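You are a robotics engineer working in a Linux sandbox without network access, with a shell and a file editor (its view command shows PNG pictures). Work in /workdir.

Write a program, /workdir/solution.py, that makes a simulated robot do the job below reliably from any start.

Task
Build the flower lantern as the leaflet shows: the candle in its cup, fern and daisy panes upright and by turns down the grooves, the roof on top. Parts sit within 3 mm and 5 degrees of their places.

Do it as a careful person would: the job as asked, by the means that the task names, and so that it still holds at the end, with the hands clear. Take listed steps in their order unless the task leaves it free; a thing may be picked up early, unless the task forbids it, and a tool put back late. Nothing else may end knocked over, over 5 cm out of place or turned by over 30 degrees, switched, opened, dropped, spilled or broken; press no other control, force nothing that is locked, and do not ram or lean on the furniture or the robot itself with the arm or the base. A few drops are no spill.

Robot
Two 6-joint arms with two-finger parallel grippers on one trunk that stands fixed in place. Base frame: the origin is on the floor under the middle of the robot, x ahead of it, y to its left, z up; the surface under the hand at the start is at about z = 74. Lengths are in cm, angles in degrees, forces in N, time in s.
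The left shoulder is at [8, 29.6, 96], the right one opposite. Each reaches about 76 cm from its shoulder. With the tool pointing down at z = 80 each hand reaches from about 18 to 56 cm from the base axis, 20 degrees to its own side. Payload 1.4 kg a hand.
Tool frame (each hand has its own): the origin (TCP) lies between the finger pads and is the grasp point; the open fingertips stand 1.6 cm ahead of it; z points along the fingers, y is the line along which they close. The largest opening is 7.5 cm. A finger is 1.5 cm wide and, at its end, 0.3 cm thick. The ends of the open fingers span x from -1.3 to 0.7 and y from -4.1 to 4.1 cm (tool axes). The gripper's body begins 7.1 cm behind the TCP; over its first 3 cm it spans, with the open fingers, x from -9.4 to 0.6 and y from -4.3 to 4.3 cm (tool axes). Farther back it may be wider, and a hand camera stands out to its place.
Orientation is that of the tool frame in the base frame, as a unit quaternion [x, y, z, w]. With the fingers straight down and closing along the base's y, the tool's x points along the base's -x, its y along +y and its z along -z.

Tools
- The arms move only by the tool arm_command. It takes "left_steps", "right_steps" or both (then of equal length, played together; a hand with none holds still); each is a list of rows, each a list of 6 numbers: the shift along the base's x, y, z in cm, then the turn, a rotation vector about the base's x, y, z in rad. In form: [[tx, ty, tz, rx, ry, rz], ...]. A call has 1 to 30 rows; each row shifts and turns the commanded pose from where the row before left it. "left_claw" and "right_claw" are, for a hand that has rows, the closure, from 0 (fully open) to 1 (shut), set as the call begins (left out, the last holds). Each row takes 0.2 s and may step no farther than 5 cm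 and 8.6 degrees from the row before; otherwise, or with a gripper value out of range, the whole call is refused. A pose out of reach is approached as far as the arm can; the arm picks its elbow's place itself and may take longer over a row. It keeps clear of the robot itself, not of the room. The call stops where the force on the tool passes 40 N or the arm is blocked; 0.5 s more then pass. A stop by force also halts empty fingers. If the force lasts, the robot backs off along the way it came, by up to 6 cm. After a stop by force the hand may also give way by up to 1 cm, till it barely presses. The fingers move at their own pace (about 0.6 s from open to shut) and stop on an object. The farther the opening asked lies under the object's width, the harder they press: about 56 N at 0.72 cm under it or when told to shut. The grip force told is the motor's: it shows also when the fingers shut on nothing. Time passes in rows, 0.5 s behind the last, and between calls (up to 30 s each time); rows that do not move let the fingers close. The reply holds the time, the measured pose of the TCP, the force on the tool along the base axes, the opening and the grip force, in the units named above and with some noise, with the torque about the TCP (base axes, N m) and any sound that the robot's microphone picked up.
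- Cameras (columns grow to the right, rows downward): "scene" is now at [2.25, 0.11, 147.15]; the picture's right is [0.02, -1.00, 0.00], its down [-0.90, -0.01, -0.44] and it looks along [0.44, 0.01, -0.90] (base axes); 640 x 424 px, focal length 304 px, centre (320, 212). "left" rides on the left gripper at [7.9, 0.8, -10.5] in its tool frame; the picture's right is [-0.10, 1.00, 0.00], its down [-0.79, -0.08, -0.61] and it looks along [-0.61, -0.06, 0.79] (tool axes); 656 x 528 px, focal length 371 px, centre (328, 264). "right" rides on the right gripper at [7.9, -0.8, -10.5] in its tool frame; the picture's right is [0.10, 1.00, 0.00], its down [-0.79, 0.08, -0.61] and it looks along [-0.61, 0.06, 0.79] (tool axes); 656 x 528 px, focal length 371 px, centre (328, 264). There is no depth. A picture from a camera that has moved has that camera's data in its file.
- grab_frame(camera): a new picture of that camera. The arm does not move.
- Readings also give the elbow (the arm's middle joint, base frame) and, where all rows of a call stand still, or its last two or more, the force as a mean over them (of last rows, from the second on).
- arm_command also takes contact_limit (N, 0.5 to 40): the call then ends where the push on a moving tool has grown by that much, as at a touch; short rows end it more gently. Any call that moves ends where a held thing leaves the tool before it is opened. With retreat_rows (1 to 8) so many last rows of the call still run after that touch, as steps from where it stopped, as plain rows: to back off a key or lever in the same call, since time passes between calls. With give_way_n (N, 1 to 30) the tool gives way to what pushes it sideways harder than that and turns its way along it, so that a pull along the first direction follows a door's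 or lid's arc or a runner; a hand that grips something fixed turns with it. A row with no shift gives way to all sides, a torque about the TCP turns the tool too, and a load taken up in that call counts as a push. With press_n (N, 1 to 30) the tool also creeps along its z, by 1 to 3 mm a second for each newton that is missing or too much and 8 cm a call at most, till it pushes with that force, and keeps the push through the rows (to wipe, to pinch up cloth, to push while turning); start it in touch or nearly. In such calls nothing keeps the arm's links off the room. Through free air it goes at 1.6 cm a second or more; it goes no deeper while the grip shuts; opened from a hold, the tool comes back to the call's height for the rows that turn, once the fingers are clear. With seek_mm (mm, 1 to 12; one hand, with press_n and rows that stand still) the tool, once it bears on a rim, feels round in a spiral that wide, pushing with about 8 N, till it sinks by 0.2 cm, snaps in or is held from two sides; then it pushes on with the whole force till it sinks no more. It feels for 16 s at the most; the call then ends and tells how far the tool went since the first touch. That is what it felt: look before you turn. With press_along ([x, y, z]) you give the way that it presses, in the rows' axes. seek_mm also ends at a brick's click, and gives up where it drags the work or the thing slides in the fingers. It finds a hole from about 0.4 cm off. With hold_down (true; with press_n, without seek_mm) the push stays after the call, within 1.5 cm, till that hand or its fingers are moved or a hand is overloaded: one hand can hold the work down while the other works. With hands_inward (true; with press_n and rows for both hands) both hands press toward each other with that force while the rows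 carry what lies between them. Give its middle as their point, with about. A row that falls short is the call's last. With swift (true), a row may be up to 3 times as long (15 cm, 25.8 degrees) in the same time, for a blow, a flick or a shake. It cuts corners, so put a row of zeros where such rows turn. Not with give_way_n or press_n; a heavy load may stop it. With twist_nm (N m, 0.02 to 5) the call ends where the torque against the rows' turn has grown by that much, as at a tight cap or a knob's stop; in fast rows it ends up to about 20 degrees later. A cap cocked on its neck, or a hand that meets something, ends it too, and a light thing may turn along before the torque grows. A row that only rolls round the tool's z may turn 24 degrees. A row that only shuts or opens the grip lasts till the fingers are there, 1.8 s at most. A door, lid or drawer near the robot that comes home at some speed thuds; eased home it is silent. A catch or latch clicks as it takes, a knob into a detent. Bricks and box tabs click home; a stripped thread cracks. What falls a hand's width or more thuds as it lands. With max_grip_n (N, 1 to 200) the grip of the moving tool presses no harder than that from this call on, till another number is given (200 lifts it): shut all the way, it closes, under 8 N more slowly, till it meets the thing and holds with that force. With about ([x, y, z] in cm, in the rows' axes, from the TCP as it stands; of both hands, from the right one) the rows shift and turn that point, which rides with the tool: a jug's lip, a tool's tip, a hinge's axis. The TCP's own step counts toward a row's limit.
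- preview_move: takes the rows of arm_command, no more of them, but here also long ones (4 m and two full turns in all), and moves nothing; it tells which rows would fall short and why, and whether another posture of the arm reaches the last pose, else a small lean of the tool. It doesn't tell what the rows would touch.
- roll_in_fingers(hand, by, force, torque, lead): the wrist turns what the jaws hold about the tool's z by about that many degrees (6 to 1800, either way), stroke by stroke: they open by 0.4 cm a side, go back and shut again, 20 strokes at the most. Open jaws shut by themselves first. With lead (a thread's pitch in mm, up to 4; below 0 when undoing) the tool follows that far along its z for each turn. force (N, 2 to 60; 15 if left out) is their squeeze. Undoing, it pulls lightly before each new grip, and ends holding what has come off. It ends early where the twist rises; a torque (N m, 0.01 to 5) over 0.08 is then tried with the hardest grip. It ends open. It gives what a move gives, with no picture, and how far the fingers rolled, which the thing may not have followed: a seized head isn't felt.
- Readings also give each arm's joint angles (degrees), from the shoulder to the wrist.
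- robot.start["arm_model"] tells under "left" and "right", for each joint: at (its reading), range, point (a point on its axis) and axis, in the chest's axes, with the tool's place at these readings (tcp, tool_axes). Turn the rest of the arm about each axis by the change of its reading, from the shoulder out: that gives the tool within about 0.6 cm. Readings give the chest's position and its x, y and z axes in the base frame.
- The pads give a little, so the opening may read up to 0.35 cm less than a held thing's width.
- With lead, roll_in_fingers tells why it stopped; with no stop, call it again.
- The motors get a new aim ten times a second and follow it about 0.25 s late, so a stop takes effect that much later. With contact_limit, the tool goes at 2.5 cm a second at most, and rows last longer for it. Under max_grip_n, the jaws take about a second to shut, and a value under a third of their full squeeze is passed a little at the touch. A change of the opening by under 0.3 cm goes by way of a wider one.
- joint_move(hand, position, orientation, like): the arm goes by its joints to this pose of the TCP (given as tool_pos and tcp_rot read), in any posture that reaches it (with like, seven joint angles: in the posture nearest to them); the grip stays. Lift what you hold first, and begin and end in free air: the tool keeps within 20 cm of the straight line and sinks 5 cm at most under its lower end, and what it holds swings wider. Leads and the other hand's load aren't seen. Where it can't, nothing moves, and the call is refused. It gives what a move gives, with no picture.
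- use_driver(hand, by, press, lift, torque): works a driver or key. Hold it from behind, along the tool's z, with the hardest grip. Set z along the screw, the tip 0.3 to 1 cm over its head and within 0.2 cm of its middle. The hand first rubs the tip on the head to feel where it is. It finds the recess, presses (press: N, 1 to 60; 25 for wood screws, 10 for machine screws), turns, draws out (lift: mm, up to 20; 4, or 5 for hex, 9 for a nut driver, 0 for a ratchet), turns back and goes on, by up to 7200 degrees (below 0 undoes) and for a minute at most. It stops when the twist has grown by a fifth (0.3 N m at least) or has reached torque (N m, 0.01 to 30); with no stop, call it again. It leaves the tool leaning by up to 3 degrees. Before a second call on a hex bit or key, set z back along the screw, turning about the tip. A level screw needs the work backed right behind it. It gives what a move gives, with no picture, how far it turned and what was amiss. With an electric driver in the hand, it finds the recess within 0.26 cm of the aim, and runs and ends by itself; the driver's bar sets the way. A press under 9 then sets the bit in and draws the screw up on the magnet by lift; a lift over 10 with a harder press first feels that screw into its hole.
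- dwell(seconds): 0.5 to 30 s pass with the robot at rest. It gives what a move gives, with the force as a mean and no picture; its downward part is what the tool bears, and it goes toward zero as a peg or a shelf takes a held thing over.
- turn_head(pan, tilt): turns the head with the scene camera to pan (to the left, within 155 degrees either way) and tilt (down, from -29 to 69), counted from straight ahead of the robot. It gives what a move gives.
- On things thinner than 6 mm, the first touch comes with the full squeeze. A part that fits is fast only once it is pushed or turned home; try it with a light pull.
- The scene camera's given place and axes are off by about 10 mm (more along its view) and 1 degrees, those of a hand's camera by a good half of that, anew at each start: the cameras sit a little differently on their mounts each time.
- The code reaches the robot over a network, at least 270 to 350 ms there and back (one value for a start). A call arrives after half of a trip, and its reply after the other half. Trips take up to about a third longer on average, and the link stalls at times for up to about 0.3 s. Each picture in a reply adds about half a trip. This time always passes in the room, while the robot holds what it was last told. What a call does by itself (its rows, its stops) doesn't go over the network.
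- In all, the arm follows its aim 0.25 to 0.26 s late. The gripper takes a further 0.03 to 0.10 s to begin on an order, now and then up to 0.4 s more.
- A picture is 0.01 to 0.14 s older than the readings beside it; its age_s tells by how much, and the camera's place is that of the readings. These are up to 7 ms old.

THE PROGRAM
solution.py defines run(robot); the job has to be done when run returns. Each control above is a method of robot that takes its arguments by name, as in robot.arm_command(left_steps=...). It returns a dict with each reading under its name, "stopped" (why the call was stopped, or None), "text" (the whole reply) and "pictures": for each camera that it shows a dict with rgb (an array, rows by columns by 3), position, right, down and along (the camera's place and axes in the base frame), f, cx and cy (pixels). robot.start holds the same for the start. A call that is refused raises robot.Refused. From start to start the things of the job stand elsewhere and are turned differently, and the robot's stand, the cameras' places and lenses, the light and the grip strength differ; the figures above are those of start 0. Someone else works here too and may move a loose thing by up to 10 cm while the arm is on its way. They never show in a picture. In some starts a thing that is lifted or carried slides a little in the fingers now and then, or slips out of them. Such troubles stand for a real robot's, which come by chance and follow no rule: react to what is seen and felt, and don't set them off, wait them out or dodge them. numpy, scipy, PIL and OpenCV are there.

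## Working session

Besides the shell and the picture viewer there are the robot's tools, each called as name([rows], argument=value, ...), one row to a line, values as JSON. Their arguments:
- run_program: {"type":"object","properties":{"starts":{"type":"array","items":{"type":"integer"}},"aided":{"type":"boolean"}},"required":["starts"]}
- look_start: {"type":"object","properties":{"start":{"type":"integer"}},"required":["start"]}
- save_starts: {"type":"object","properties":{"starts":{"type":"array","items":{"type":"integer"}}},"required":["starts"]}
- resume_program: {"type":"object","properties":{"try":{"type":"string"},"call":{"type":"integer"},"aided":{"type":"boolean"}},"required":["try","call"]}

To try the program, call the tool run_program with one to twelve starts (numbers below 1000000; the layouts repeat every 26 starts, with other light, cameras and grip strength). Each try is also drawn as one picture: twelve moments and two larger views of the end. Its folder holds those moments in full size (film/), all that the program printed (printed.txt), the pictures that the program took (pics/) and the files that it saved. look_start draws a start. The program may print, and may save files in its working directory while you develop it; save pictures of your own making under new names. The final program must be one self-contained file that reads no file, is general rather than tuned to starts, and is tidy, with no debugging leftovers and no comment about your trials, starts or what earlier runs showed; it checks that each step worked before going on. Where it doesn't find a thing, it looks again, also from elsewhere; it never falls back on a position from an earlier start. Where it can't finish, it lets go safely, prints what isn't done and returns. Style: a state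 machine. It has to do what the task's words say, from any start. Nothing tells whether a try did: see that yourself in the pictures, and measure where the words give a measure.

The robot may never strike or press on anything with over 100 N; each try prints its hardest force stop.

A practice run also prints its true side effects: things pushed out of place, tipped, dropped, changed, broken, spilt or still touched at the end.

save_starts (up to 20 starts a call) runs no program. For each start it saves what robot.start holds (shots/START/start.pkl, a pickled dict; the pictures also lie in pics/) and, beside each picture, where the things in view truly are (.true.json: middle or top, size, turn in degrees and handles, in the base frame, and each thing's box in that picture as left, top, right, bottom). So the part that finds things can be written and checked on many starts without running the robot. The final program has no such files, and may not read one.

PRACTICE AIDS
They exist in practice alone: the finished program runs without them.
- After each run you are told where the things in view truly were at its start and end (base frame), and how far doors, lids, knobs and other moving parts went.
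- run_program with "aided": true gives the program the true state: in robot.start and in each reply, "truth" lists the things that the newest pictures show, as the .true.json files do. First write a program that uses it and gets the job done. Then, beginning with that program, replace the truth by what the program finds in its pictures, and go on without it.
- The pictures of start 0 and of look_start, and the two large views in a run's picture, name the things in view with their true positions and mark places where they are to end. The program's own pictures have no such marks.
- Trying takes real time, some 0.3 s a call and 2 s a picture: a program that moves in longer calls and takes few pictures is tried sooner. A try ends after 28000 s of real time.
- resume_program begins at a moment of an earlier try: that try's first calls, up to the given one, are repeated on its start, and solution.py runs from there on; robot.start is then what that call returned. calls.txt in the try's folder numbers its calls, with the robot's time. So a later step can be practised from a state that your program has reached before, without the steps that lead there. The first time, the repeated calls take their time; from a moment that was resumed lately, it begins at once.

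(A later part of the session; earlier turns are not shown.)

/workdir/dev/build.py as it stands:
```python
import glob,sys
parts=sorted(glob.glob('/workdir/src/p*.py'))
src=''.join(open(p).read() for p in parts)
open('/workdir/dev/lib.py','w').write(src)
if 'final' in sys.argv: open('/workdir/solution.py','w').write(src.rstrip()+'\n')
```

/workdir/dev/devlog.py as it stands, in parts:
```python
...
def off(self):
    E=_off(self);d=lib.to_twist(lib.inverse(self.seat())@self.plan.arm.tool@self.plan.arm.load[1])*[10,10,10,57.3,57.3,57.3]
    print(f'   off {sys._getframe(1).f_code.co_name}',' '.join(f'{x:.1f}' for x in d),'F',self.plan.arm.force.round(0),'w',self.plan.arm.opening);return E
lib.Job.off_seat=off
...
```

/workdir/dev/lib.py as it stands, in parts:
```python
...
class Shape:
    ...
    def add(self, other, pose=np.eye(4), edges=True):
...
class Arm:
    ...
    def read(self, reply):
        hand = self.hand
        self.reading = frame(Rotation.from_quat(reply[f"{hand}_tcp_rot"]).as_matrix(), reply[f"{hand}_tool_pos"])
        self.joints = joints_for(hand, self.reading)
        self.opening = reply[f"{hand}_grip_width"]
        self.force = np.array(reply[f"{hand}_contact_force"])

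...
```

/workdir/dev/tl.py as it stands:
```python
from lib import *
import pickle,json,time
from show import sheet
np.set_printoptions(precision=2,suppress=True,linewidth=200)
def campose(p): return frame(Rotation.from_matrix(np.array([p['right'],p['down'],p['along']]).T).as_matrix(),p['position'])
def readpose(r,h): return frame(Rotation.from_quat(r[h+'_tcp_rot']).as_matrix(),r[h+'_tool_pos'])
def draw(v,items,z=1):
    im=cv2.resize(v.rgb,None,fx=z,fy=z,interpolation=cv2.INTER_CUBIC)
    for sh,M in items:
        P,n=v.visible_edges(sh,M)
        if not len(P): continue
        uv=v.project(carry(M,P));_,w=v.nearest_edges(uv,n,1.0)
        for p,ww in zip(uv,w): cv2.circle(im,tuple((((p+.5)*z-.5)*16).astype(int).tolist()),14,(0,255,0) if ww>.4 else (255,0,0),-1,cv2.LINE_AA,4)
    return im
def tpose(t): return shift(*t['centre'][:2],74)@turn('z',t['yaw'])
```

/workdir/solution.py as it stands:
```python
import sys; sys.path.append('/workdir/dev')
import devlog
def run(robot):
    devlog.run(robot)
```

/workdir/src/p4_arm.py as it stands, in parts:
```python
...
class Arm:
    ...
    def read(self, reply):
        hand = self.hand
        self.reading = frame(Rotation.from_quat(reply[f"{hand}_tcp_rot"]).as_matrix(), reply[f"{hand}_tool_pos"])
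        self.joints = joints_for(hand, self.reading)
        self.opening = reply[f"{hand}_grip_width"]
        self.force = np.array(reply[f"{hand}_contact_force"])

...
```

```bash
cd /workdir && python3 dev/build.py final && python3 -m py_compile solution.py && awk '{ if (length($0)>125) print FILENAME": "FNR": "length($0) }' solution.py; grep -nE "open\(|import |truth|pickle|json|np\.load|imread|imwrite" solution.py; python3 - <<'E'
import ast,re,collections
src=open('/workdir/solution.py').read()
t=ast.parse(src)
names=set()
for n in ast.walk(t):
    if isinstance(n,(ast.FunctionDef,ast.ClassDef)): names.add(n.name)
for n in t.body:
    if isinstance(n,ast.Assign):
        for x in ast.walk(n):
            if isinstance(x,ast.Name) and isinstance(x.ctx,ast.Store): names.add(x.id)
for n in ast.walk(t):
    if isinstance(n,ast.Attribute) and isinstance(n.ctx,ast.Store): names.add(n.attr)
for k in sorted(names):
    if len(re.findall(r'\b'+k+r'\b',src))<2: print('once',k)
E
ls runs | tail -5; ls /workdir/dev; cat dev/sumry.py
```

```text
7:import itertools
8:import math
9:from dataclasses import dataclass, replace
10:from functools import cache, cached_property, reduce
12:import cv2
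13:import numpy as np
14:from scipy.spatial.transform import Rotation
once force
031_start165
031_start167
031_start170
031_start173
031_start176
__pycache__
acc.py
build.py
devlog.py
e1.py
ed.py
hook_faults.py
kin.py
kin0.py
lib.py
m1.py
m10.py
m11.py
m12.py
m13.py
m14.py
m15.py
m16.py
m17.py
m18.py
m19.py
m2.py
m20.py
m21.py
m22.py
m23.py
m3.py
m4.py
m5.py
m6.py
m7.py
m8.py
m9.py
mk.sh
ovl.py
ovv.py
show.py
src_old
sumry.py
t1.py
t2.py
t3.py
t4.py
t4r.py
t5.py
t6.py
t7.py
t8.py
t9.py
tl.py
v.png
v0.py
xlib.py
import sys,re,glob
for pat in sys.argv[1:]:
  for r in sorted(glob.glob(f'/workdir/runs/{pat}*')):
    try: L=open(r+'/log.txt').read().split('\n')
    except OSError: continue
    out='';state='';held=None;ev=[];last={}
    for i,l in enumerate(L):
        if l.startswith('PLAN'): w=l.split();out+=f' {w[1][0]}{w[2][0]}{w[8]}:';held={'candle':'candle','roof':'roof','base':'base'}.get(w[4],'pane')
        elif re.match(r'[A-Z_]+ call',l):
            state=l.split()[0];t=l.split()[3];real=l.split()[4];out+=dict(WITHDRAW='w',LOWER='L',SURVEY='S',PUT_BACK='P',REVIEW='R',DROPPED='D',SET_DOWN='T').get(state,'')
        elif 'off enter' in l: out+='.'
        elif l[:1].isupper(): ev.append(f'{i}:{l[:70]}')
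        elif 'check_load' in l:
            w=l.split()
            if float(w[-4])<-2 or float(w[3][1:])<.66: ev.append(f'{i}:slide {held} {w[3]} x{w[-6]} z{w[-4]} r{w[-2]}')
        elif 'STOP' in l: ev.append(f'{i}:{state} stop '+l.split('): ')[-1][:30])
        elif 'TRUE' in l:
            inhand=state in('LIFT','CARRY','LINE_UP','ENTER','LOWER','WITHDRAW','SET_DOWN') and held in l
            if not inhand and not(held=='base' and state=='SET_DOWN') and 'pane [' not in l: ev.append(f'{i}:{state} {l.strip()[5:]}')
    print(r.split('/')[-1],t,real,out);[print('     ',e) for e in ev[:14] if 'is built' not in e]
```

```bash
cd /workdir && grep -n "\.force" dev/devlog.py src/*; sed -i '/self.force = np.array(reply/d' src/p4_arm.py && sed -i 's/arm\.force/0/; s/self\.force/0/' dev/devlog.py && grep -n "force" dev/devlog.py; python3 dev/build.py final && python3 -m py_compile solution.py && md5sum solution.py && cp solution.py dev/final_v1.py
```

```text
dev/devlog.py:48:    print(f'   off {sys._getframe(1).f_code.co_name}',' '.join(f'{x:.1f}' for x in d),'F',self.plan.arm.force.round(0),'w',self.plan.arm.opening);return E
src/p4_arm.py:100:        self.force = np.array(reply[f"{hand}_contact_force"])
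73:                h='left' if 'left_steps' in k else 'right';TR.append((s.n,s.clock,h,rep[h+'_tool_pos'],rep[h+'_tcp_rot'],rep[h+'_grip_width'],rep[h+'_contact_force'],LAST.get('truth')));pickle.dump(TR,open('trace.pkl','wb'))
352f55440c7a1ca97db9c5759d6c2ec5  solution.py
```

run_program(starts=[2601,2615,2619,2620,2623,2608])

```text
start 2601: the program ran to its end; ended at 656 s after 268 calls; force stops 0; side effects: none; picture: runs/032_start2601/film.png
truly, at the start (base frame, cm): lantern base middle [38.9, -0.2, 79.6], turned 169.0 degrees; battery candle middle [27.9, -14.5, 77.2], turned 106.0 degrees; fern pane middle [28.7, 26.2, 79.6], turned -98.0 degrees; daisy pane middle [27.9, 18.3, 79.6], turned -98.0 degrees; fern pane middle [34.0, 17.4, 79.6], turned -98.0 degrees; daisy pane middle [35.2, 25.3, 79.6], turned -98.0 degrees; fern pane middle [41.0, 24.5, 79.6], turned -98.0 degrees; daisy pane middle [39.9, 16.5, 79.6], turned -98.0 degrees; lantern roof middle [40.7, -21.6, 76.7], turned 95.0 degrees; pane stand middle [34.4, 21.4, 75.2], turned -98.0 degrees; letter k block middle [31.0, 46.0, 75.2], turned -85.0 degrees; letter a block middle [38.0, 46.0, 75.2], turned -87.0 degrees; leaflet middle [59.7, 3.0, 87.3], turned -90.0 degrees; letter s block middle [38.5, 52.5, 75.2], turned -95.0 degrees; daisy block middle [45.6, 50.5, 75.2], turned -88.0 degrees
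truly, at the end (base frame, cm): lantern base middle [38.9, -0.2, 79.6], turned 169.0 degrees; battery candle middle [38.9, -0.3, 78.6], turned 126.0 degrees; fern pane middle [34.7, 3.6, 80.4], turned -131.0 degrees; daisy pane middle [43.3, -3.9, 80.4], turned -131.0 degrees; fern pane middle [37.8, -5.9, 80.4], turned -11.0 degrees; daisy pane middle [33.4, -2.0, 80.4], turned 109.0 degrees; fern pane middle [44.3, 1.7, 80.4], turned 109.0 degrees; daisy pane middle [40.0, 5.4, 80.4], turned -11.0 degrees; lantern roof middle [38.8, -0.2, 87.3], turned 109.0 degrees; letter k block middle [31.0, 46.0, 75.2], turned -85.0 degrees; letter a block middle [38.0, 46.0, 75.2], turned -87.0 degrees; letter s block middle [38.5, 52.5, 75.2], turned -95.0 degrees; daisy block middle [45.6, 50.5, 75.2], turned -88.0 degrees; corrugated card middle [19.4, -72.5, 75.4], turned -90.0 degrees; white blotter middle [27.6, -72.5, 75.3], turned -90.0 degrees; pane stand middle [34.4, 21.3, 75.2], turned -99.0 degrees
The lantern is built.

start 2615: the program ran to its end; ended at 734 s after 292 calls; force stops 0; side effects: none; picture: runs/032_start2615/film.png
truly, at the start (base frame, cm): lantern base middle [35.3, -7.2, 79.6], turned -83.0 degrees; fern pane middle [21.6, 17.8, 79.6], turned -74.0 degrees; daisy pane middle [24.0, 10.1, 79.6], turned -74.0 degrees; fern pane middle [30.0, 11.8, 79.6], turned -74.0 degrees; daisy pane middle [27.9, 19.5, 79.6], turned -74.0 degrees; fern pane middle [33.6, 21.1, 79.6], turned -74.0 degrees; daisy pane middle [35.7, 13.4, 79.6], turned -74.0 degrees; lantern roof middle [34.9, -34.3, 76.7], turned 179.0 degrees; pane stand middle [28.8, 15.6, 75.2], turned -74.0 degrees; leaflet middle [54.7, -7.0, 87.3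], turned -90.0 degrees; letter a block middle [33.0, 36.0, 75.2], turned -87.0 degrees; letter k block middle [26.0, 36.0, 75.2], turned -85.0 degrees; daisy block middle [40.6, 40.5, 75.2], turned -88.0 degrees; letter s block middle [33.5, 42.5, 75.2], turned -95.0 degrees; locking wedge middle [26.0, 42.5, 75.0], turned -90.0 degrees
truly, at the end (base frame, cm): lantern base middle [35.3, -7.2, 79.6], turned -83.0 degrees; battery candle middle [35.3, -7.3, 78.6], turned -179.0 degrees; fern pane middle [41.0, -6.6, 80.4], turned -84.0 degrees; daisy pane middle [38.7, -11.8, 80.4], turned -144.0 degrees; fern pane middle [33.1, -12.4, 80.4], turned 156.0 degrees; daisy pane middle [37.5, -1.9, 80.4], turned -24.0 degrees; fern pane middle [31.9, -2.5, 80.4], turned 37.0 degrees; daisy pane middle [29.6, -7.9, 80.4], turned -83.0 degrees; lantern roof middle [35.3, -7.1, 87.3], turned -143.0 degrees; locking wedge middle [26.0, 42.5, 75.0], turned -90.0 degrees; letter k block middle [26.0, 36.0, 75.2], turned -85.0 degrees; letter s block middle [33.5, 42.5, 75.2], turned -95.0 degrees; letter a block middle [33.0, 36.0, 75.2], turned -87.0 degrees; type chase middle [35.0, 57.0, 74.7], turned -90.0 degrees; daisy block middle [40.6, 40.5, 75.2], turned -88.0 degrees; leaflet middle [54.7, 57.0, 87.3], turned -90.0 degrees
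The lantern is built.

start 2619: the program ran to its end; ended at 668 s after 255 calls; force stops 0; side effects: none; picture: runs/032_start2619/film.png
truly, at the start (base frame, cm): lantern base middle [28.4, -12.2, 79.6], turned 175.0 degrees; battery candle middle [20.5, -25.6, 77.2], turned -57.0 degrees; fern pane middle [24.6, 11.7, 79.6], turned -96.0 degrees; daisy pane middle [24.0, 3.8, 79.6], turned -96.0 degrees; fern pane middle [30.1, 3.1, 79.6], turned -96.0 degrees; daisy pane middle [31.0, 11.0, 79.6], turned -96.0 degrees; fern pane middle [36.9, 10.4, 79.6], turned -96.0 degrees; daisy pane middle [36.0, 2.4, 79.6], turned -96.0 degrees; lantern roof middle [34.6, -30.4, 76.7], turned -88.0 degrees; locking wedge middle [26.0, 37.5, 75.0], turned -90.0 degrees; letter s block middle [33.5, 37.5, 75.2], turned -95.0 degrees; letter k block middle [26.0, 31.0, 75.2], turned -85.0 degrees; letter a block middle [33.0, 31.0, 75.2], turned -87.0 degrees; type chase middle [35.0, 52.0, 74.7], turned -90.0 degrees; daisy block middle [40.6, 35.5, 75.2], turned -88.0 degrees; leaflet middle [54.7, -12.4, 87.3], turned -90.0 degrees
truly, at the end (base frame, cm): lantern base middle [28.4, -12.2, 79.6], turned 175.0 degrees; battery candle middle [28.3, -12.2, 78.6], turned 121.0 degrees; daisy pane middle [23.2, -14.7, 80.4], turned -65.0 degrees; fern pane middle [27.8, -18.0, 80.4], turned 175.0 degrees; fern pane middle [33.6, -9.7, 80.4], turned -65.0 degrees; daisy pane middle [29.0, -6.5, 80.4], turned 175.0 degrees; lantern roof middle [28.4, -12.3, 87.3], turned -5.0 degrees; locking wedge middle [26.0, 37.5, 75.0], turned -90.0 degrees; letter s block middle [33.5, 37.5, 75.2], turned -95.0 degrees; letter k block middle [26.0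, 31.0, 75.2], turned -85.0 degrees; type chase middle [35.0, 52.0, 74.7], turned -90.0 degrees; letter a block middle [33.0, 31.0, 75.2], turned -87.0 degrees; daisy block middle [40.6, 35.5, 75.2], turned -88.0 degrees; leaflet middle [54.7, 52.0, 87.3], turned -90.0 degrees; fern block middle [40.6, 69.5, 75.2], turned -88.0 degrees
The lantern is built.

start 2620: the program ran to its end; ended at 739 s after 294 calls; force stops 0; side effects: none; picture: runs/032_start2620/film.png
truly, at the start (base frame, cm): lantern base middle [47.6, -2.2, 79.6], turned 164.0 degrees; battery candle middle [36.4, -18.8, 77.2], turned -156.0 degrees; fern pane middle [41.3, 24.1, 79.6], turned -75.0 degrees; daisy pane middle [43.6, 16.4, 79.6], turned -75.0 degrees; fern pane middle [49.6, 18.0, 79.6], turned -75.0 degrees; daisy pane middle [47.6, 25.7, 79.6], turned -75.0 degrees; fern pane middle [53.3, 27.2, 79.6], turned -75.0 degrees; daisy pane middle [55.4, 19.5, 79.6], turned -75.0 degrees; lantern roof middle [48.3, -21.8, 76.7], turned -92.0 degrees; pane stand middle [48.5, 21.8, 75.2], turned -75.0 degrees; letter k block middle [41.0, 41.0, 75.2], turned -85.0 degrees; letter a block middle [48.0, 41.0, 75.2], turned -87.0 degrees; locking wedge middle [41.0, 47.5, 75.0], turned -90.0 degrees; letter s block middle [48.5, 47.5, 75.2], turned -95.0 degrees; daisy block middle [55.6, 45.5, 75.2], turned -88.0 degrees
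truly, at the end (base frame, cm): lantern base middle [39.3, 0.8, 79.6], turned 140.0 degrees; battery candle middle [39.3, 1.0, 78.6], turned 174.0 degrees; fern pane middle [33.7, 2.0, 80.4], turned -100.0 degrees; daisy pane middle [35.6, -3.6, 80.4], turned -40.0 degrees; fern pane middle [41.2, -4.6, 80.4], turned 20.0 degrees; daisy pane middle [37.4, 6.2, 80.4], turned 20.0 degrees; fern pane middle [42.9, 5.3, 80.4], turned -40.0 degrees; daisy pane middle [44.9, -0.2, 80.4], turned -100.0 degrees; lantern roof middle [39.3, 0.8, 87.3], turned -100.0 degrees; locking wedge middle [41.0, 47.5, 75.0], turned -90.0 degrees; letter k block middle [41.0, 41.0, 75.2], turned -85.0 degrees; letter a block middle [48.0, 41.0, 75.2], turned -87.0 degrees; letter s block middle [48.5, 47.5, 75.2], turned -95.0 degrees; corrugated card middle [29.4, -77.5, 75.4], turned -90.0 degrees; type chase middle [50.0, 62.0, 74.7], turned -90.0 degrees
The lantern is built.

start 2623: the program ran to its end; ended at 846 s after 333 calls; force stops 0; side effects: none; picture: runs/032_start2623/film.png
truly, at the start (base frame, cm): lantern base middle [45.8, -4.9, 79.6], turned -39.0 degrees; battery candle middle [49.4, -21.0, 77.2], turned 134.0 degrees; fern pane middle [27.3, 10.0, 79.6], turned -44.0 degrees; daisy pane middle [33.2, 4.6, 79.6], turned -44.0 degrees; fern pane middle [37.6, 9.0, 79.6], turned -44.0 degrees; daisy pane middle [31.8, 14.6, 79.6], turned -44.0 degrees; fern pane middle [35.9, 18.9, 79.6], turned -44.0 degrees; daisy pane middle [41.7, 13.3, 79.6], turned -44.0 degrees; lantern roof middle [63.3, -15.0, 76.7], turned -46.0 degrees; pane stand middle [34.6, 11.7, 75.2], turned -44.0 degrees; letter a block middle [19.1, 27.6,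 75.2], turned -42.0 degrees; letter k block middle [14.1, 22.6, 75.2], turned -40.0 degrees; daisy block middle [21.3, 36.1, 75.2], turned -43.0 degrees; letter s block middle [14.9, 32.5, 75.2], turned -50.0 degrees; leaflet middle [64.1, 13.7, 87.3], turned -46.0 degrees; type chase middle [5.7, 43.8, 74.7], turned -45.0 degrees
truly, at the end (base frame, cm): lantern base middle [43.2, -4.1, 79.6], turned -38.0 degrees; battery candle middle [43.3, -4.1, 78.6], turned 172.0 degrees; fern pane middle [48.9, -4.8, 80.4], turned -98.0 degrees; daisy pane middle [45.3, -9.4, 80.4], turned -158.0 degrees; fern pane middle [39.8, -8.7, 80.4], turned -37.0 degrees; daisy pane middle [37.5, -3.4, 80.4], turned -98.0 degrees; fern pane middle [41.0, 1.1, 80.4], turned 23.0 degrees; daisy pane middle [46.7, 0.4, 80.4], turned -37.0 degrees; lantern roof middle [43.2, -4.1, 87.3], turned -37.0 degrees; leaflet middle [19.6, 57.7, 87.3], turned -45.0 degrees; daisy block middle [21.3, 36.1, 75.2], turned -43.0 degrees; letter s block middle [14.9, 32.5, 75.2], turned -50.0 degrees; type chase middle [5.7, 43.8, 74.7], turned -45.0 degrees; letter a block middle [19.1, 27.6, 75.2], turned -42.0 degrees; letter k block middle [14.1, 22.6, 75.2], turned -40.0 degrees
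The lantern is built.

start 2608: the program ran to its end; ended at 612 s after 259 calls; force stops 0; side effects: none; picture: runs/032_start2608/film.png
truly, at the start (base frame, cm): lantern base middle [44.0, 3.2, 79.6], turned -94.0 degrees; battery candle middle [30.5, -1.4, 77.2], turned 12.0 degrees; fern pane middle [36.4, 26.1, 79.6], turned -93.0 degrees; daisy pane middle [36.2, 18.1, 79.6], turned -93.0 degrees; fern pane middle [42.4, 17.8, 79.6], turned -93.0 degrees; daisy pane middle [42.9, 25.7, 79.6], turned -93.0 degrees; fern pane middle [48.8, 25.4, 79.6], turned -93.0 degrees; daisy pane middle [48.3, 17.4, 79.6], turned -93.0 degrees; lantern roof middle [45.8, -17.5, 76.7], turned -92.0 degrees; pane stand middle [42.5, 21.8, 75.2], turned -93.0 degrees; letter k block middle [36.0, 46.0, 75.2], turned -85.0 degrees; letter a block middle [43.0, 46.0, 75.2], turned -87.0 degrees; locking wedge middle [36.0, 52.5, 75.0], turned -90.0 degrees; letter s block middle [43.5, 52.5, 75.2], turned -95.0 degrees; daisy block middle [50.6, 50.5, 75.2], turned -88.0 degrees; leaflet middle [65.0, -4.3, 87.3], turned -91.0 degrees
truly, at the end (base frame, cm): lantern base middle [38.8, 5.2, 79.6], turned -93.0 degrees; battery candle middle [38.9, 5.3, 78.6], turned 23.0 degrees; fern pane middle [33.1, 5.4, 80.4], turned -93.0 degrees; daisy pane middle [35.8, 0.3, 80.4], turned -33.0 degrees; fern pane middle [41.5, 0.1, 80.4], turned 27.0 degrees; daisy pane middle [36.3, 10.3, 80.4], turned 28.0 degrees; fern pane middle [42.0, 9.9, 80.4], turned -33.0 degrees; daisy pane middle [44.6, 4.8, 80.4], turned -93.0 degrees; lantern roof middle [38.8, 5.3, 87.3], turned -93.0 degrees; letter k block middle [36.0, 46.0, 75.2], turned -85.0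 degrees; locking wedge middle [36.0, 52.5, 75.0], turned -90.0 degrees; letter a block middle [43.0, 46.0, 75.2], turned -87.0 degrees; letter s block middle [43.5, 52.5, 75.2], turned -95.0 degrees; corrugated card middle [24.4, -72.5, 75.4], turned -90.0 degrees; white blotter middle [32.6, -72.5, 75.3], turned -90.0 degrees; daisy block middle [50.6, 50.5, 75.2], turned -88.0 degrees
The lantern is built.
```

View /workdir/runs/032_start2620/film.png

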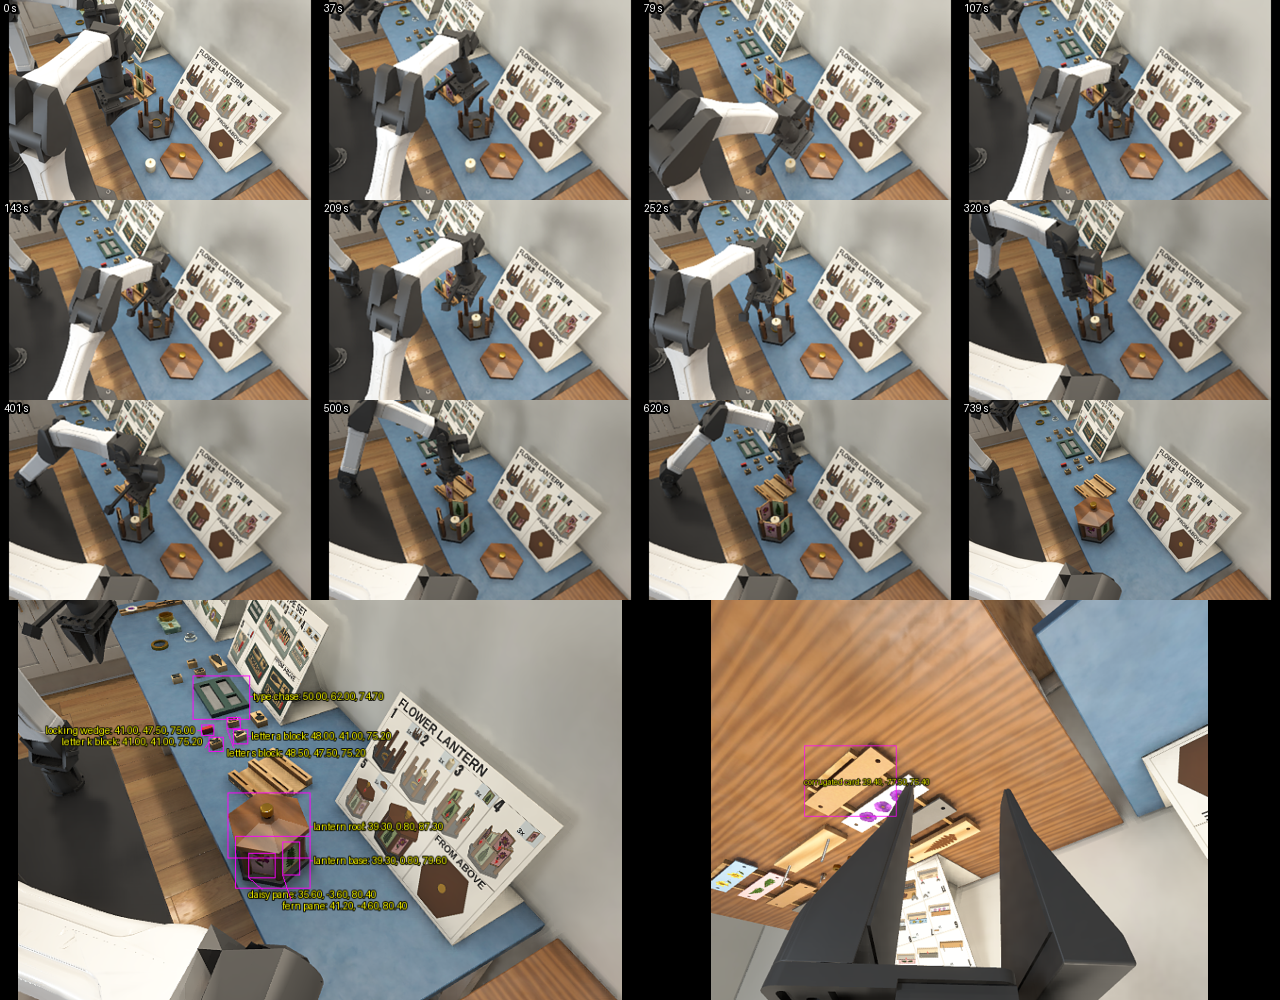

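```bash
cd /workdir && ls runs/032_start2619 runs/032_start2619/film; cat runs/032_start2619/printed.txt; head -c 600 runs/032_start2619/calls.txt; du -sh runs; df -h /workdir | tail -1
```

```text
runs/032_start2619:
calls.txt
film
film.png
pics
printed.txt
solution.py

runs/032_start2619/film:
00_0s.png
01_41s.png
02_76s.png
03_104s.png
04_138s.png
05_177s.png
06_227s.png
07_286s.png
08_363s.png
09_455s.png
10_562s.png
11_668s.png
The lantern is built.
1 3.4 s arm_command
2 6.9 s arm_command
3 10.3 s arm_command
4 10.6 s grab_frame
5 21.1 s arm_command
6 21.4 s grab_frame
7 30.5 s arm_command
8 33.7 s arm_command
9 34.1 s grab_frame
10 40.9 s arm_command
11 41.2 s grab_frame
12 46.3 s arm_command
13 46.7 s grab_frame
14 55.3 s arm_command
15 55.6 s grab_frame
16 60.0 s arm_command
17 60.3 s grab_frame
18 64.8 s arm_command
19 65.3 s grab_frame
20 75.5 s arm_command
21 79.4 s arm_command
22 79.8 s grab_frame
23 83.8 s arm_command
24 84.3 s grab_frame
25 89.2 s arm_command
26 89.5 s grab_frame
27 98.1 s arm_command
28 103.7 s arm_command
29 1013G	runs
/dev/vda        252G   14G   68G  17% /
```

run_program(starts=[5200,5202,5203,5204,5205,5206])

```text
start 5200: the program ran to its end; ended at 600 s after 249 calls; force stops 0; side effects: none; picture: runs/033_start5200/film.png
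truly, at the start (base frame, cm): lantern base middle [39.4, -1.7, 79.6], turned -88.0 degrees; battery candle middle [26.2, -2.6, 77.2], turned -22.0 degrees; fern pane middle [33.8, 25.2, 79.6], turned -95.0 degrees; daisy pane middle [33.3, 17.2, 79.6], turned -95.0 degrees; fern pane middle [39.5, 16.7, 79.6], turned -95.0 degrees; daisy pane middle [40.2, 24.6, 79.6], turned -95.0 degrees; fern pane middle [46.1, 24.1, 79.6], turned -95.0 degrees; daisy pane middle [45.4, 16.1, 79.6], turned -95.0 degrees; lantern roof middle [37.4, -25.1, 76.7], turned -75.0 degrees; pane stand middle [39.7, 20.7, 75.2], turned -95.0 degrees; letter k block middle [31.0, 41.0, 75.2], turned -85.0 degrees; letter a block middle [38.0, 41.0, 75.2], turned -87.0 degrees; locking wedge middle [31.0, 47.5, 75.0], turned -90.0 degrees; letter s block middle [38.5, 47.5, 75.2], turned -95.0 degrees; leaflet middle [59.0, -0.9, 87.3], turned -90.0 degrees; daisy block middle [45.6, 45.5, 75.2], turned -88.0 degrees
truly, at the end (base frame, cm): lantern base middle [39.4, -1.7, 79.6], turned -88.0 degrees; battery candle middle [39.5, -1.8, 78.6], turned 8.0 degrees; fern pane middle [36.5, 3.1, 80.4], turned 32.0 degrees; daisy pane middle [42.5, -6.6, 80.4], turned -148.0 degrees; fern pane middle [45.1, -1.6, 80.4], turned -88.0 degrees; daisy pane middle [33.7, -1.9, 80.4], turned -88.0 degrees; fern pane middle [36.8, -6.9, 80.4], turned -28.0 degrees; daisy pane middle [42.1, 3.4, 80.4], turned -28.0 degrees; lantern roof middle [39.4, -1.8, 87.3], turned -28.0 degrees; locking wedge middle [31.0, 47.5, 75.0], turned -90.0 degrees; letter k block middle [31.0, 41.0, 75.2], turned -85.0 degrees; letter a block middle [38.0, 41.0, 75.2], turned -87.0 degrees; letter s block middle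 [38.5, 47.5, 75.2], turned -95.0 degrees; daisy block middle [45.6, 45.5, 75.2], turned -88.0 degrees; type chase middle [40.0, 62.0, 74.7], turned -90.0 degrees; corrugated card middle [19.4, -77.5, 75.4], turned -90.0 degrees
The lantern is built.

start 5202: the program ran to its end; ended at 653 s after 270 calls; force stops 0; side effects: none; picture: runs/033_start5202/film.png
truly, at the start (base frame, cm): lantern base middle [43.0, 2.9, 79.6], turned -85.0 degrees; battery candle middle [29.5, -8.1, 77.2], turned 93.0 degrees; fern pane middle [35.5, 25.0, 79.6], turned -72.0 degrees; daisy pane middle [38.3, 17.5, 79.6], turned -72.0 degrees; fern pane middle [44.2, 19.5, 79.6], turned -72.0 degrees; daisy pane middle [41.7, 27.0, 79.6], turned -72.0 degrees; fern pane middle [47.3, 28.9, 79.6], turned -72.0 degrees; daisy pane middle [49.8, 21.3, 79.6], turned -72.0 degrees; lantern roof middle [40.5, -21.5, 76.7], turned -76.0 degrees; pane stand middle [42.8, 23.2, 75.2], turned -72.0 degrees; letter k block middle [36.0, 46.0, 75.2], turned -85.0 degrees; letter a block middle [43.0, 46.0, 75.2], turned -87.0 degrees; locking wedge middle [36.0, 52.5, 75.0], turned -90.0 degrees; letter s block middle [43.5, 52.5, 75.2], turned -95.0 degrees; leaflet middle [64.7, 3.0, 87.3], turned -90.0 degrees; daisy block middle [50.6, 50.5, 75.2], turned -88.0 degrees
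truly, at the end (base frame, cm): lantern base middle [39.6, 4.5, 79.6], turned -96.0 degrees; battery candle middle [39.7, 4.4, 78.6], turned 144.0 degrees; fern pane middle [37.2, 9.7, 80.4], turned 24.0 degrees; daisy pane middle [33.9, 5.1, 80.4], turned -96.0 degrees; fern pane middle [45.2, 3.8, 80.4], turned -96.0 degrees; daisy pane middle [43.0, 9.1, 80.4], turned -36.0 degrees; fern pane middle [36.2, -0.2, 80.4], turned -36.0 degrees; daisy pane middle [41.9, -0.8, 80.4], turned 24.0 degrees; lantern roof middle [39.6, 4.5, 87.3], turned -36.0 degrees; letter a block middle [43.0, 46.0, 75.2], turned -87.0 degrees; corrugated card middle [24.4, -72.5, 75.4], turned -90.0 degrees; white blotter middle [32.6, -72.5, 75.3], turned -90.0 degrees; daisy block middle [50.6, 50.5, 75.2], turned -88.0 degrees; pane stand middle [42.4, 23.1, 75.2], turned -72.0 degrees; type chase middle [45.0, 67.0, 74.7], turned -90.0 degrees; felt pad middle [40.8, -72.5, 75.4], turned -90.0 degrees
The lantern is built.

start 5203: the program ran to its end; ended at 1163 s after 474 calls; force stops 0; side effects: none; picture: runs/033_start5203/film.png
truly, at the start (base frame, cm): lantern base middle [38.0, 8.6, 79.6], turned -90.0 degrees; battery candle middle [23.1, 11.4, 77.2], turned -86.0 degrees; fern pane middle [34.0, 37.1, 79.6], turned -110.0 degrees; daisy pane middle [31.5, 29.5, 79.6], turned -110.0 degrees; fern pane middle [37.3, 27.4, 79.6], turned -110.0 degrees; daisy pane middle [40.0, 34.9, 79.6], turned -110.0 degrees; fern pane middle [45.6, 32.8, 79.6], turned -110.0 degrees; daisy pane middle [42.8, 25.3, 79.6], turned -110.0 degrees; lantern roof middle [40.2, -15.1, 76.7], turned -97.0 degrees; pane stand middle [38.5, 31.2, 75.2], turned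 -110.0 degrees; letter k block middle [31.0, 51.0, 75.2], turned -85.0 degrees; letter a block middle [38.0, 51.0, 75.2], turned -87.0 degrees; leaflet middle [59.7, 8.0, 87.3], turned -90.0 degrees; locking wedge middle [31.0, 57.5, 75.0], turned -90.0 degrees; letter s block middle [38.5, 57.5, 75.2], turned -95.0 degrees; daisy block middle [45.6, 55.5, 75.2], turned -88.0 degrees
truly, at the end (base frame, cm): lantern base middle [38.0, 8.6, 79.6], turned -90.0 degrees; battery candle middle [38.1, 8.7, 78.6], turned -113.0 degrees; fern pane middle [35.3, 13.5, 80.4], turned -150.0 degrees; daisy pane middle [32.3, 8.6, 80.4], turned 91.0 degrees; fern pane middle [43.7, 8.6, 80.4], turned 90.0 degrees; daisy pane middle [41.0, 13.5, 80.4], turned 150.0 degrees; fern pane middle [35.2, 3.6, 80.4], turned 150.0 degrees; daisy pane middle [40.9, 3.6, 80.4], turned -150.0 degrees; lantern roof middle [38.0, 8.6, 87.3], turned -90.0 degrees; letter a block middle [38.0, 51.0, 75.2], turned -87.0 degrees; corrugated card middle [19.4, -67.5, 75.4], turned -90.0 degrees; pane stand middle [38.3, 31.3, 75.2], turned -110.0 degrees; white blotter middle [27.6, -67.5, 75.3], turned -90.0 degrees; daisy block middle [45.6, 55.5, 75.2], turned -88.0 degrees; felt pad middle [35.8, -67.5, 75.4], turned -90.0 degrees; top board middle [44.0, -67.5, 75.8], turned -90.0 degrees
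The candle or its seat is out of reach.
The daisy pane does not go in.
The daisy pane is not yet in its place.
The lantern is built.

start 5204: the program ran to its end; ended at 584 s after 238 calls; force stops 0; side effects: none; picture: runs/033_start5204/film.png
truly, at the start (base frame, cm): lantern base middle [36.2, 7.7, 79.6], turned -90.0 degrees; battery candle middle [24.1, -4.3, 77.2], turned 134.0 degrees; fern pane middle [28.4, 35.3, 79.6], turned -123.0 degrees; daisy pane middle [24.2, 28.5, 79.6], turned -123.0 degrees; fern pane middle [29.4, 25.1, 79.6], turned -123.0 degrees; daisy pane middle [33.8, 31.7, 79.6], turned -123.0 degrees; fern pane middle [38.7, 28.5, 79.6], turned -123.0 degrees; daisy pane middle [34.3, 21.8, 79.6], turned -123.0 degrees; lantern roof middle [33.8, -17.7, 76.7], turned -90.0 degrees; pane stand middle [31.5, 28.5, 75.2], turned -123.0 degrees; letter a block middle [33.0, 51.0, 75.2], turned -87.0 degrees; daisy block middle [40.6, 55.5, 75.2], turned -88.0 degrees; letter s block middle [33.5, 57.5, 75.2], turned -95.0 degrees; leaflet middle [54.7, 8.0, 87.3], turned -90.0 degrees; felt pad middle [30.8, -67.5, 75.4], turned -90.0 degrees; top board middle [39.0, -67.5, 75.8], turned -90.0 degrees
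truly, at the end (base frame, cm): lantern base middle [36.2, 7.7, 79.6], turned -90.0 degrees; battery candle middle [36.3, 7.8, 78.6], turned 104.0 degrees; fern pane middle [30.4, 7.8, 80.4], turned 90.0 degrees; daisy pane middle [33.3, 2.7, 80.4], turned 151.0 degrees; fern pane middle [38.9, 12.7, 80.4], turned 150.0 degrees; daisy pane middle [41.9, 7.7, 80.4], turned 91.0 degrees; fern pane middle [39.1, 2.8, 80.4], turned -149.0 degrees; daisy pane middle [33.3, 12.7, 80.4], turned -149.0 degrees; lantern roof middle [36.1, 7.6, 87.3], turned -89.0 degrees; letter a block middle [33.0, 51.0, 75.2], turned -87.0 degrees; letter s block middle [33.5, 57.5, 75.2], turned -95.0 degrees; pane stand middle [31.4, 28.5, 75.2], turned -123.0 degrees; white blotter middle [22.6, -67.5, 75.3], turned -90.0 degrees; corrugated card middle [14.4, -67.5, 75.4], turned -90.0 degrees; daisy block middle [40.6, 55.5, 75.2], turned -88.0 degrees; felt pad middle [30.8, -67.5, 75.4], turned -90.0 degrees
The lantern is built.

start 5205: the program ran to its end; ended at 632 s after 254 calls; force stops 0; side effects: none; picture: runs/033_start5205/film.png
truly, at the start (base frame, cm): lantern base middle [35.3, -10.6, 79.6], turned -174.0 degrees; battery candle middle [32.8, -25.7, 77.2], turned -21.0 degrees; fern pane middle [31.6, 15.0, 79.6], turned -92.0 degrees; daisy pane middle [31.6, 7.0, 79.6], turned -92.0 degrees; fern pane middle [37.8, 6.8, 79.6], turned -92.0 degrees; daisy pane middle [38.1, 14.8, 79.6], turned -92.0 degrees; fern pane middle [44.0, 14.6, 79.6], turned -92.0 degrees; daisy pane middle [43.7, 6.6, 79.6], turned -92.0 degrees; lantern roof middle [33.9, -37.4, 76.7], turned 0.0 degrees; locking wedge middle [31.0, 37.5, 75.0],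 turned -90.0 degrees; letter s block middle [38.5, 37.5, 75.2], turned -95.0 degrees; letter k block middle [31.0, 31.0, 75.2], turned -85.0 degrees; type chase middle [40.0, 52.0, 74.7], turned -90.0 degrees; letter a block middle [38.0, 31.0, 75.2], turned -87.0 degrees; daisy block middle [45.6, 35.5, 75.2], turned -88.0 degrees; leaflet middle [59.7, -12.0, 87.3], turned -90.0 degrees
truly, at the end (base frame, cm): lantern base middle [35.3, -10.6, 79.6], turned -174.0 degrees; battery candle middle [35.2, -10.6, 78.6], turned -27.0 degrees; fern pane middle [30.1, -8.1, 80.4], turned -114.0 degrees; fern pane middle [35.8, -16.3, 80.4], turned -174.0 degrees; daisy pane middle [34.8, -4.9, 80.4], turned 6.0 degrees; fern pane middle [39.9, -7.3, 80.4], turned -53.0 degrees; daisy pane middle [30.6, -13.8, 80.4], turned -54.0 degrees; lantern roof middle [35.2, -10.6, 87.3], turned 6.0 degrees; locking wedge middle [31.0, 37.5, 75.0], turned -90.0 degrees; letter k block middle [31.0, 31.0, 75.2], turned -85.0 degrees; letter s block middle [38.5, 37.5, 75.2], turned -95.0 degrees; type chase middle [40.0, 52.0, 74.7], turned -90.0 degrees; letter a block middle [38.0, 31.0, 75.2], turned -87.0 degrees; daisy block middle [45.6, 35.5, 75.2], turned -88.0 degrees; leaflet middle [59.7, 52.0, 87.3], turned -90.0 degrees
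The lantern is built.

start 5206: the program ran to its end; ended at 591 s after 229 calls; force stops 0; side effects: none; picture: runs/033_start5206/film.png
truly, at the start (base frame, cm): lantern base middle [38.6, 7.8, 79.6], turned -112.0 degrees; battery candle middle [30.6, -15.4, 77.2], turned -125.0 degrees; fern pane middle [36.5, 34.6, 79.6], turned -83.0 degrees; daisy pane middle [37.8, 26.7, 79.6], turned -83.0 degrees; fern pane middle [44.0, 27.5, 79.6], turned -83.0 degrees; daisy pane middle [43.0, 35.4, 79.6], turned -83.0 degrees; fern pane middle [48.8, 36.2, 79.6], turned -83.0 degrees; daisy pane middle [49.9, 28.2, 79.6], turned -83.0 degrees; lantern roof middle [43.4, -17.0, 76.7], turned -89.0 degrees; pane stand middle [43.3, 31.4, 75.2], turned -83.0 degrees; letter k block middle [36.0, 51.0, 75.2], turned -85.0 degrees; letter a block middle [43.0, 51.0, 75.2], turned -87.0 degrees; locking wedge middle [36.0, 57.5, 75.0], turned -90.0 degrees; letter s block middle [43.5, 57.5, 75.2], turned -95.0 degrees; leaflet middle [64.1, 6.5, 87.3], turned -90.0 degrees; daisy block middle [50.6, 55.5, 75.2], turned -88.0 degrees
truly, at the end (base frame, cm): lantern base middle [38.6, 7.8, 79.6], turned -112.0 degrees; battery candle middle [38.7, 7.8, 78.6], turned -85.0 degrees; fern pane middle [37.7, 13.5, 80.4], turned -172.0 degrees; daisy pane middle [43.1, 11.3, 80.4], turned -52.0 degrees; fern pane middle [34.1, 4.3, 80.4], turned -52.0 degrees; daisy pane middle [33.3, 10.0, 80.4], turned 68.0 degrees; fern pane middle [43.9, 5.7, 80.4], turned 68.0 degrees; daisy pane middle [39.4, 2.1, 80.4], turned 8.0 degrees; lantern roof middle [38.6, 7.9, 87.3], turned -52.0 degrees; letter k block middle [36.0, 51.0, 75.2], turned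 -85.0 degrees; locking wedge middle [36.0, 57.5, 75.0], turned -90.0 degrees; corrugated card middle [24.4, -67.5, 75.4], turned -90.0 degrees; letter a block middle [43.0, 51.0, 75.2], turned -87.0 degrees; white blotter middle [32.6, -67.5, 75.3], turned -90.0 degrees; letter s block middle [43.5, 57.5, 75.2], turned -95.0 degrees; pane stand middle [43.2, 31.4, 75.2], turned -83.0 degrees
The lantern is built.
```

```bash
cd /workdir && cat dev/mk.sh && sed -i "s/,'F',self.plan.arm.force.round(0)//" dev/devlog.py && cat dev/devlog.py && bash dev/mk.sh && cat solution.py
```

```text
#!/bin/bash
# dev build: solution.py runs lib through the logging wrapper
cd /workdir && python3 dev/build.py && cat > solution.py <<'F'
import sys; sys.path.append('/workdir/dev')
import devlog
def run(robot):
    devlog.run(robot)
F
python3 -c "
import sys;sys.path.insert(0,'/workdir/dev');import devlog"
"""Dev only: wraps lib to log fits, states and truth."""
import lib,pickle,cv2,numpy as np,os,time,sys,json
from tl import draw
TR=[];N=[0];T0=time.time();LAST={}
def LOG(tag,view,name,fit,prior,shape,cov=None):
    N[0]+=1;os.makedirs('ov',exist_ok=True)
    d=lib.to_twist(lib.inverse(prior)@fit.pose)*[10,10,10,57.3,57.3,57.3]
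    print(f'  [{N[0]}] {tag} {view.hand[0]} {name} s{fit.support:.2f} t{fit.tint:.2f} n{fit.count}',' '.join(f'{x:.1f}' for x in d))
    cv2.imwrite(f'ov/{N[0]:03d}.jpg',draw(view,[(shape,fit.pose)],2)[:,:,::-1],[1,85])
    pickle.dump(dict(tag=tag,name=name,png=cv2.imencode('.png',view.rgb)[1],covered=np.packbits(view.covered),hand=view.hand,joints=view.joints,mount=view.mount,pose=fit.pose,prior=prior,cov=cov,support=fit.support,
        shape=shape.__dict__,truth=LAST.get('truth')),open(f'ov/{N[0]:03d}.pkl','wb'))
_locate=lib.View.locate
def locate(self,shape,prior,cov,*a,**k):
    fit=_locate(self,shape,prior,cov,*a,**k);f=sys._getframe(1)
    LOG(f.f_code.co_name,self,f.f_locals.get('name',''),fit,prior,shape,cov);return fit
lib.View.locate=locate
_search=lib.Scene.search
def search(self,view,name,*a,**k):
    ok=_search(self,view,name,*a,**k)
    if ok: LOG('search',view,name,LAST['fit'],LAST['fit'].pose,self.shape(name))
    else: print('  search',view.hand[0],name,'none')
    return ok
lib.Scene.search=search
def wrapload(name):
    f=getattr(lib.Arm,name)
    def g(self,*a):
        old=self.load[1] if self.load else a[1];V=[];rf=lib.View.refine
        def refine(v,*x,**k): fit=rf(v,*x,**k);V.append((v,fit));return fit
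        lib.View.refine=refine
        try: r=f(self,*a)
        finally: lib.View.refine=rf
        now=lib.inverse(self.mount)@self.load[1];v,fit=min(V,key=lambda o:abs(o[1].pose-now).sum())
        LOG(name,v,'',fit,lib.inverse(self.mount)@old,self.load[0],self.gripped);return r
    setattr(lib.Arm,name,g)
wrapload('check_load');wrapload('take')
_follow=lib.Arm.follow
def follow(self,path,settle=False,**k):
    ok=_follow(self,path,settle,**k);d=lib.row_between(path[-1],self.tool)*[10,10,10,57.3,57.3,57.3]
    if not ok or (settle and abs(d[:3]).max()>2.5): print('    move',ok,settle,d.round(1),'sag',(self.sag*[10,10,10,57.3,57.3,57.3]).round(1))
    return ok
lib.Arm.follow=follow
_note=lib.Scene.note
def note(self,view,name,fit): LAST['fit']=fit;return _note(self,view,name,fit)
lib.Scene.note=note
_off=lib.Job.off_seat
def off(self):
    E=_off(self);d=lib.to_twist(lib.inverse(self.seat())@self.plan.arm.tool@self.plan.arm.load[1])*[10,10,10,57.3,57.3,57.3]
    print(f'   off {sys._getframe(1).f_code.co_name}',' '.join(f'{x:.1f}' for x in d),'F',self.plan.0.round(0),'w',self.plan.arm.opening);return E
lib.Job.off_seat=off
def short(t): return f"{t['name']} {t['centre']} y{t['yaw']} t{t['tilt']}"
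class Spy:
    def __init__(s,r): s.r=r;s.start=r.start;s.Refused=r.Refused;s.seen={};s.n=0;s.clock=0;s.see(r.start,True)
    def see(s,rep,quiet=False):
        T=rep.get('truth')
        if isinstance(T,dict): T=T.get('things',[t for v in T.values() if isinstance(v,list) for t in v])
        if not T: return
        LAST['truth']=T
        for t in T:
            if not any(w in t['name'] for w in('pane','lantern','candle')): continue
            old=s.seen.setdefault(t['name'],[])
            key=np.array([*t['centre'],t['tilt']/10])
            if not any(abs(key-o).max()<.15 for o in old):
                if not quiet: print('    TRUE',short(t))
                old.append(key)
    def __getattr__(s,name):
        def call(**k):
            rep=getattr(s.r,name)(**k);s.n+=1;s.clock=rep.get('clock',s.clock)
            if rep.get('stopped'): print('    STOP',s.n,rep['stopped'])
            for line in rep.get('text','').split('\n'):
                if any(w in line.lower() for w in('sound','thud','click','microphone','heard')): print('    SOUND',s.n,line[:160])
            s.see(rep)
            if name=='arm_command' and 'truth' in rep:
                h='left' if 'left_steps' in k else 'right';TR.append((s.n,s.clock,h,rep[h+'_tool_pos'],rep[h+'_tcp_rot'],rep[h+'_grip_width'],rep[h+'_contact_force'],LAST.get('truth')));pickle.dump(TR,open('trace.pkl','wb'))
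            return rep
        return call
def run(robot):
    import traceback
    out=sys.stdout;sys.stdout=open('log.txt','w',buffering=1)
    try: run2(robot)
    except Exception: traceback.print_exc(file=sys.stdout);print(traceback.format_exc()[-600:],file=out)
    finally:
        sys.stdout=out
        for l in open('log.txt'):
            if l[0].isalpha() and not l.split()[0].isupper() and not l.startswith('offsets'): print(l.rstrip()[:140])
def run2(robot):
    spy=Spy(robot);job=lib.Job(spy);state=job.wake
    if os.path.exists('/workdir/dev/hook.py'): exec(open('/workdir/dev/hook.py').read(),dict(job=job,lib=lib,spy=spy,np=np))
    while state:
        if state.__name__=='approach':
            p=job.plan;print(f"PLAN {p.source} {p.arm.hand} key {p.key} groove {p.groove} tilt {lib.lean_of(p.grip@lib.turn('x',180)):.0f} margin {p.margin:.1f}")
        print(f'{state.__name__.upper()} call {spy.n} t{spy.clock:.0f} real{time.time()-T0:.0f}',flush=True)
        state=state()
    print('offsets',job.belief.mean[:18].round(1),'setbacks',job.setbacks)
    import resource;print('maxrss',resource.getrusage(resource.RUSAGE_SELF).ru_maxrss//1024)Traceback (most recent call last):
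  File "<string>", line 2, in <module>
    import sys;sys.path.insert(0,'/workdir/dev');import devlog
                                                 ^^^^^^^^^^^^^
  File "/workdir/dev/devlog.py", line 48
    print(f'   off {sys._getframe(1).f_code.co_name}',' '.join(f'{x:.1f}' for x in d),'F',self.plan.0.round(0),'w',self.plan.arm.opening);return E
                                                                                          ^^^^^^^^^^^^^^^^^^^^
SyntaxError: invalid syntax. Perhaps you forgot a comma?
```

run_program(starts=[5203], aided=true)

```text
start 5203: the program crashed; ended at 0 s after 0 calls; force stops 0; side effects: none; picture: runs/034_start5203/film.png
truly, at the start (base frame, cm): lantern base middle [38.0, 8.6, 79.6], turned -90.0 degrees; battery candle middle [23.1, 11.4, 77.2], turned -86.0 degrees; fern pane middle [34.0, 37.1, 79.6], turned -110.0 degrees; daisy pane middle [31.5, 29.5, 79.6], turned -110.0 degrees; fern pane middle [37.3, 27.4, 79.6], turned -110.0 degrees; daisy pane middle [40.0, 34.9, 79.6], turned -110.0 degrees; fern pane middle [45.6, 32.8, 79.6], turned -110.0 degrees; daisy pane middle [42.8, 25.3, 79.6], turned -110.0 degrees; lantern roof middle [40.2, -15.1, 76.7], turned -97.0 degrees; pane stand middle [38.5, 31.2, 75.2], turned -110.0 degrees; letter k block middle [31.0, 51.0, 75.2], turned -85.0 degrees; letter a block middle [38.0, 51.0, 75.2], turned -87.0 degrees; leaflet middle [59.7, 8.0, 87.3], turned -90.0 degrees; locking wedge middle [31.0, 57.5, 75.0], turned -90.0 degrees; letter s block middle [38.5, 57.5, 75.2], turned -95.0 degrees; daisy block middle [45.6, 55.5, 75.2], turned -88.0 degrees
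truly, at the end (base frame, cm): lantern base middle [38.0, 8.6, 79.6], turned -90.0 degrees; battery candle middle [23.1, 11.4, 77.2], turned -86.0 degrees; fern pane middle [34.0, 37.1, 79.6], turned -110.0 degrees; daisy pane middle [31.5, 29.5, 79.6], turned -110.0 degrees; fern pane middle [37.3, 27.4, 79.6], turned -110.0 degrees; daisy pane middle [40.0, 34.9, 79.6], turned -110.0 degrees; fern pane middle [45.6, 32.8, 79.6], turned -110.0 degrees; daisy pane middle [42.8, 25.3, 79.6], turned -110.0 degrees; lantern roof middle [40.2, -15.1, 76.7], turned -97.0 degrees; pane stand middle [38.5, 31.2, 75.2], turned -110.0 degrees; letter k block middle [31.0, 51.0, 75.2], turned -85.0 degrees; letter a block middle [38.0, 51.0, 75.2], turned -87.0 degrees; leaflet middle [59.7, 8.0, 87.3], turned -90.0 degrees; locking wedge middle [31.0, 57.5, 75.0], turned -90.0 degrees; letter s block middle [38.5, 57.5, 75.2], turned -95.0 degrees; daisy block middle [45.6, 55.5, 75.2], turned -88.0 degrees
Traceback (most recent call last):
  File "solution.py", line 2, in <module>
    import devlog
  File "/workdir/dev/devlog.py", line 48
    print(f'   off {sys._getframe(1).f_code.co_name}',' '.join(f'{x:.1f}' for x in d),'F',self.plan.0.round(0),'w',self.plan.arm.opening);return E
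                                                                                          ^^^^^^^^^^^^^^^^^^^^
SyntaxError: invalid syntax. Perhaps you forgot a comma?
```

```bash
cd /workdir && sed -i "s/,'F',self.plan.0.round(0)//" dev/devlog.py && bash dev/mk.sh && echo ok
```

```text
ok
```

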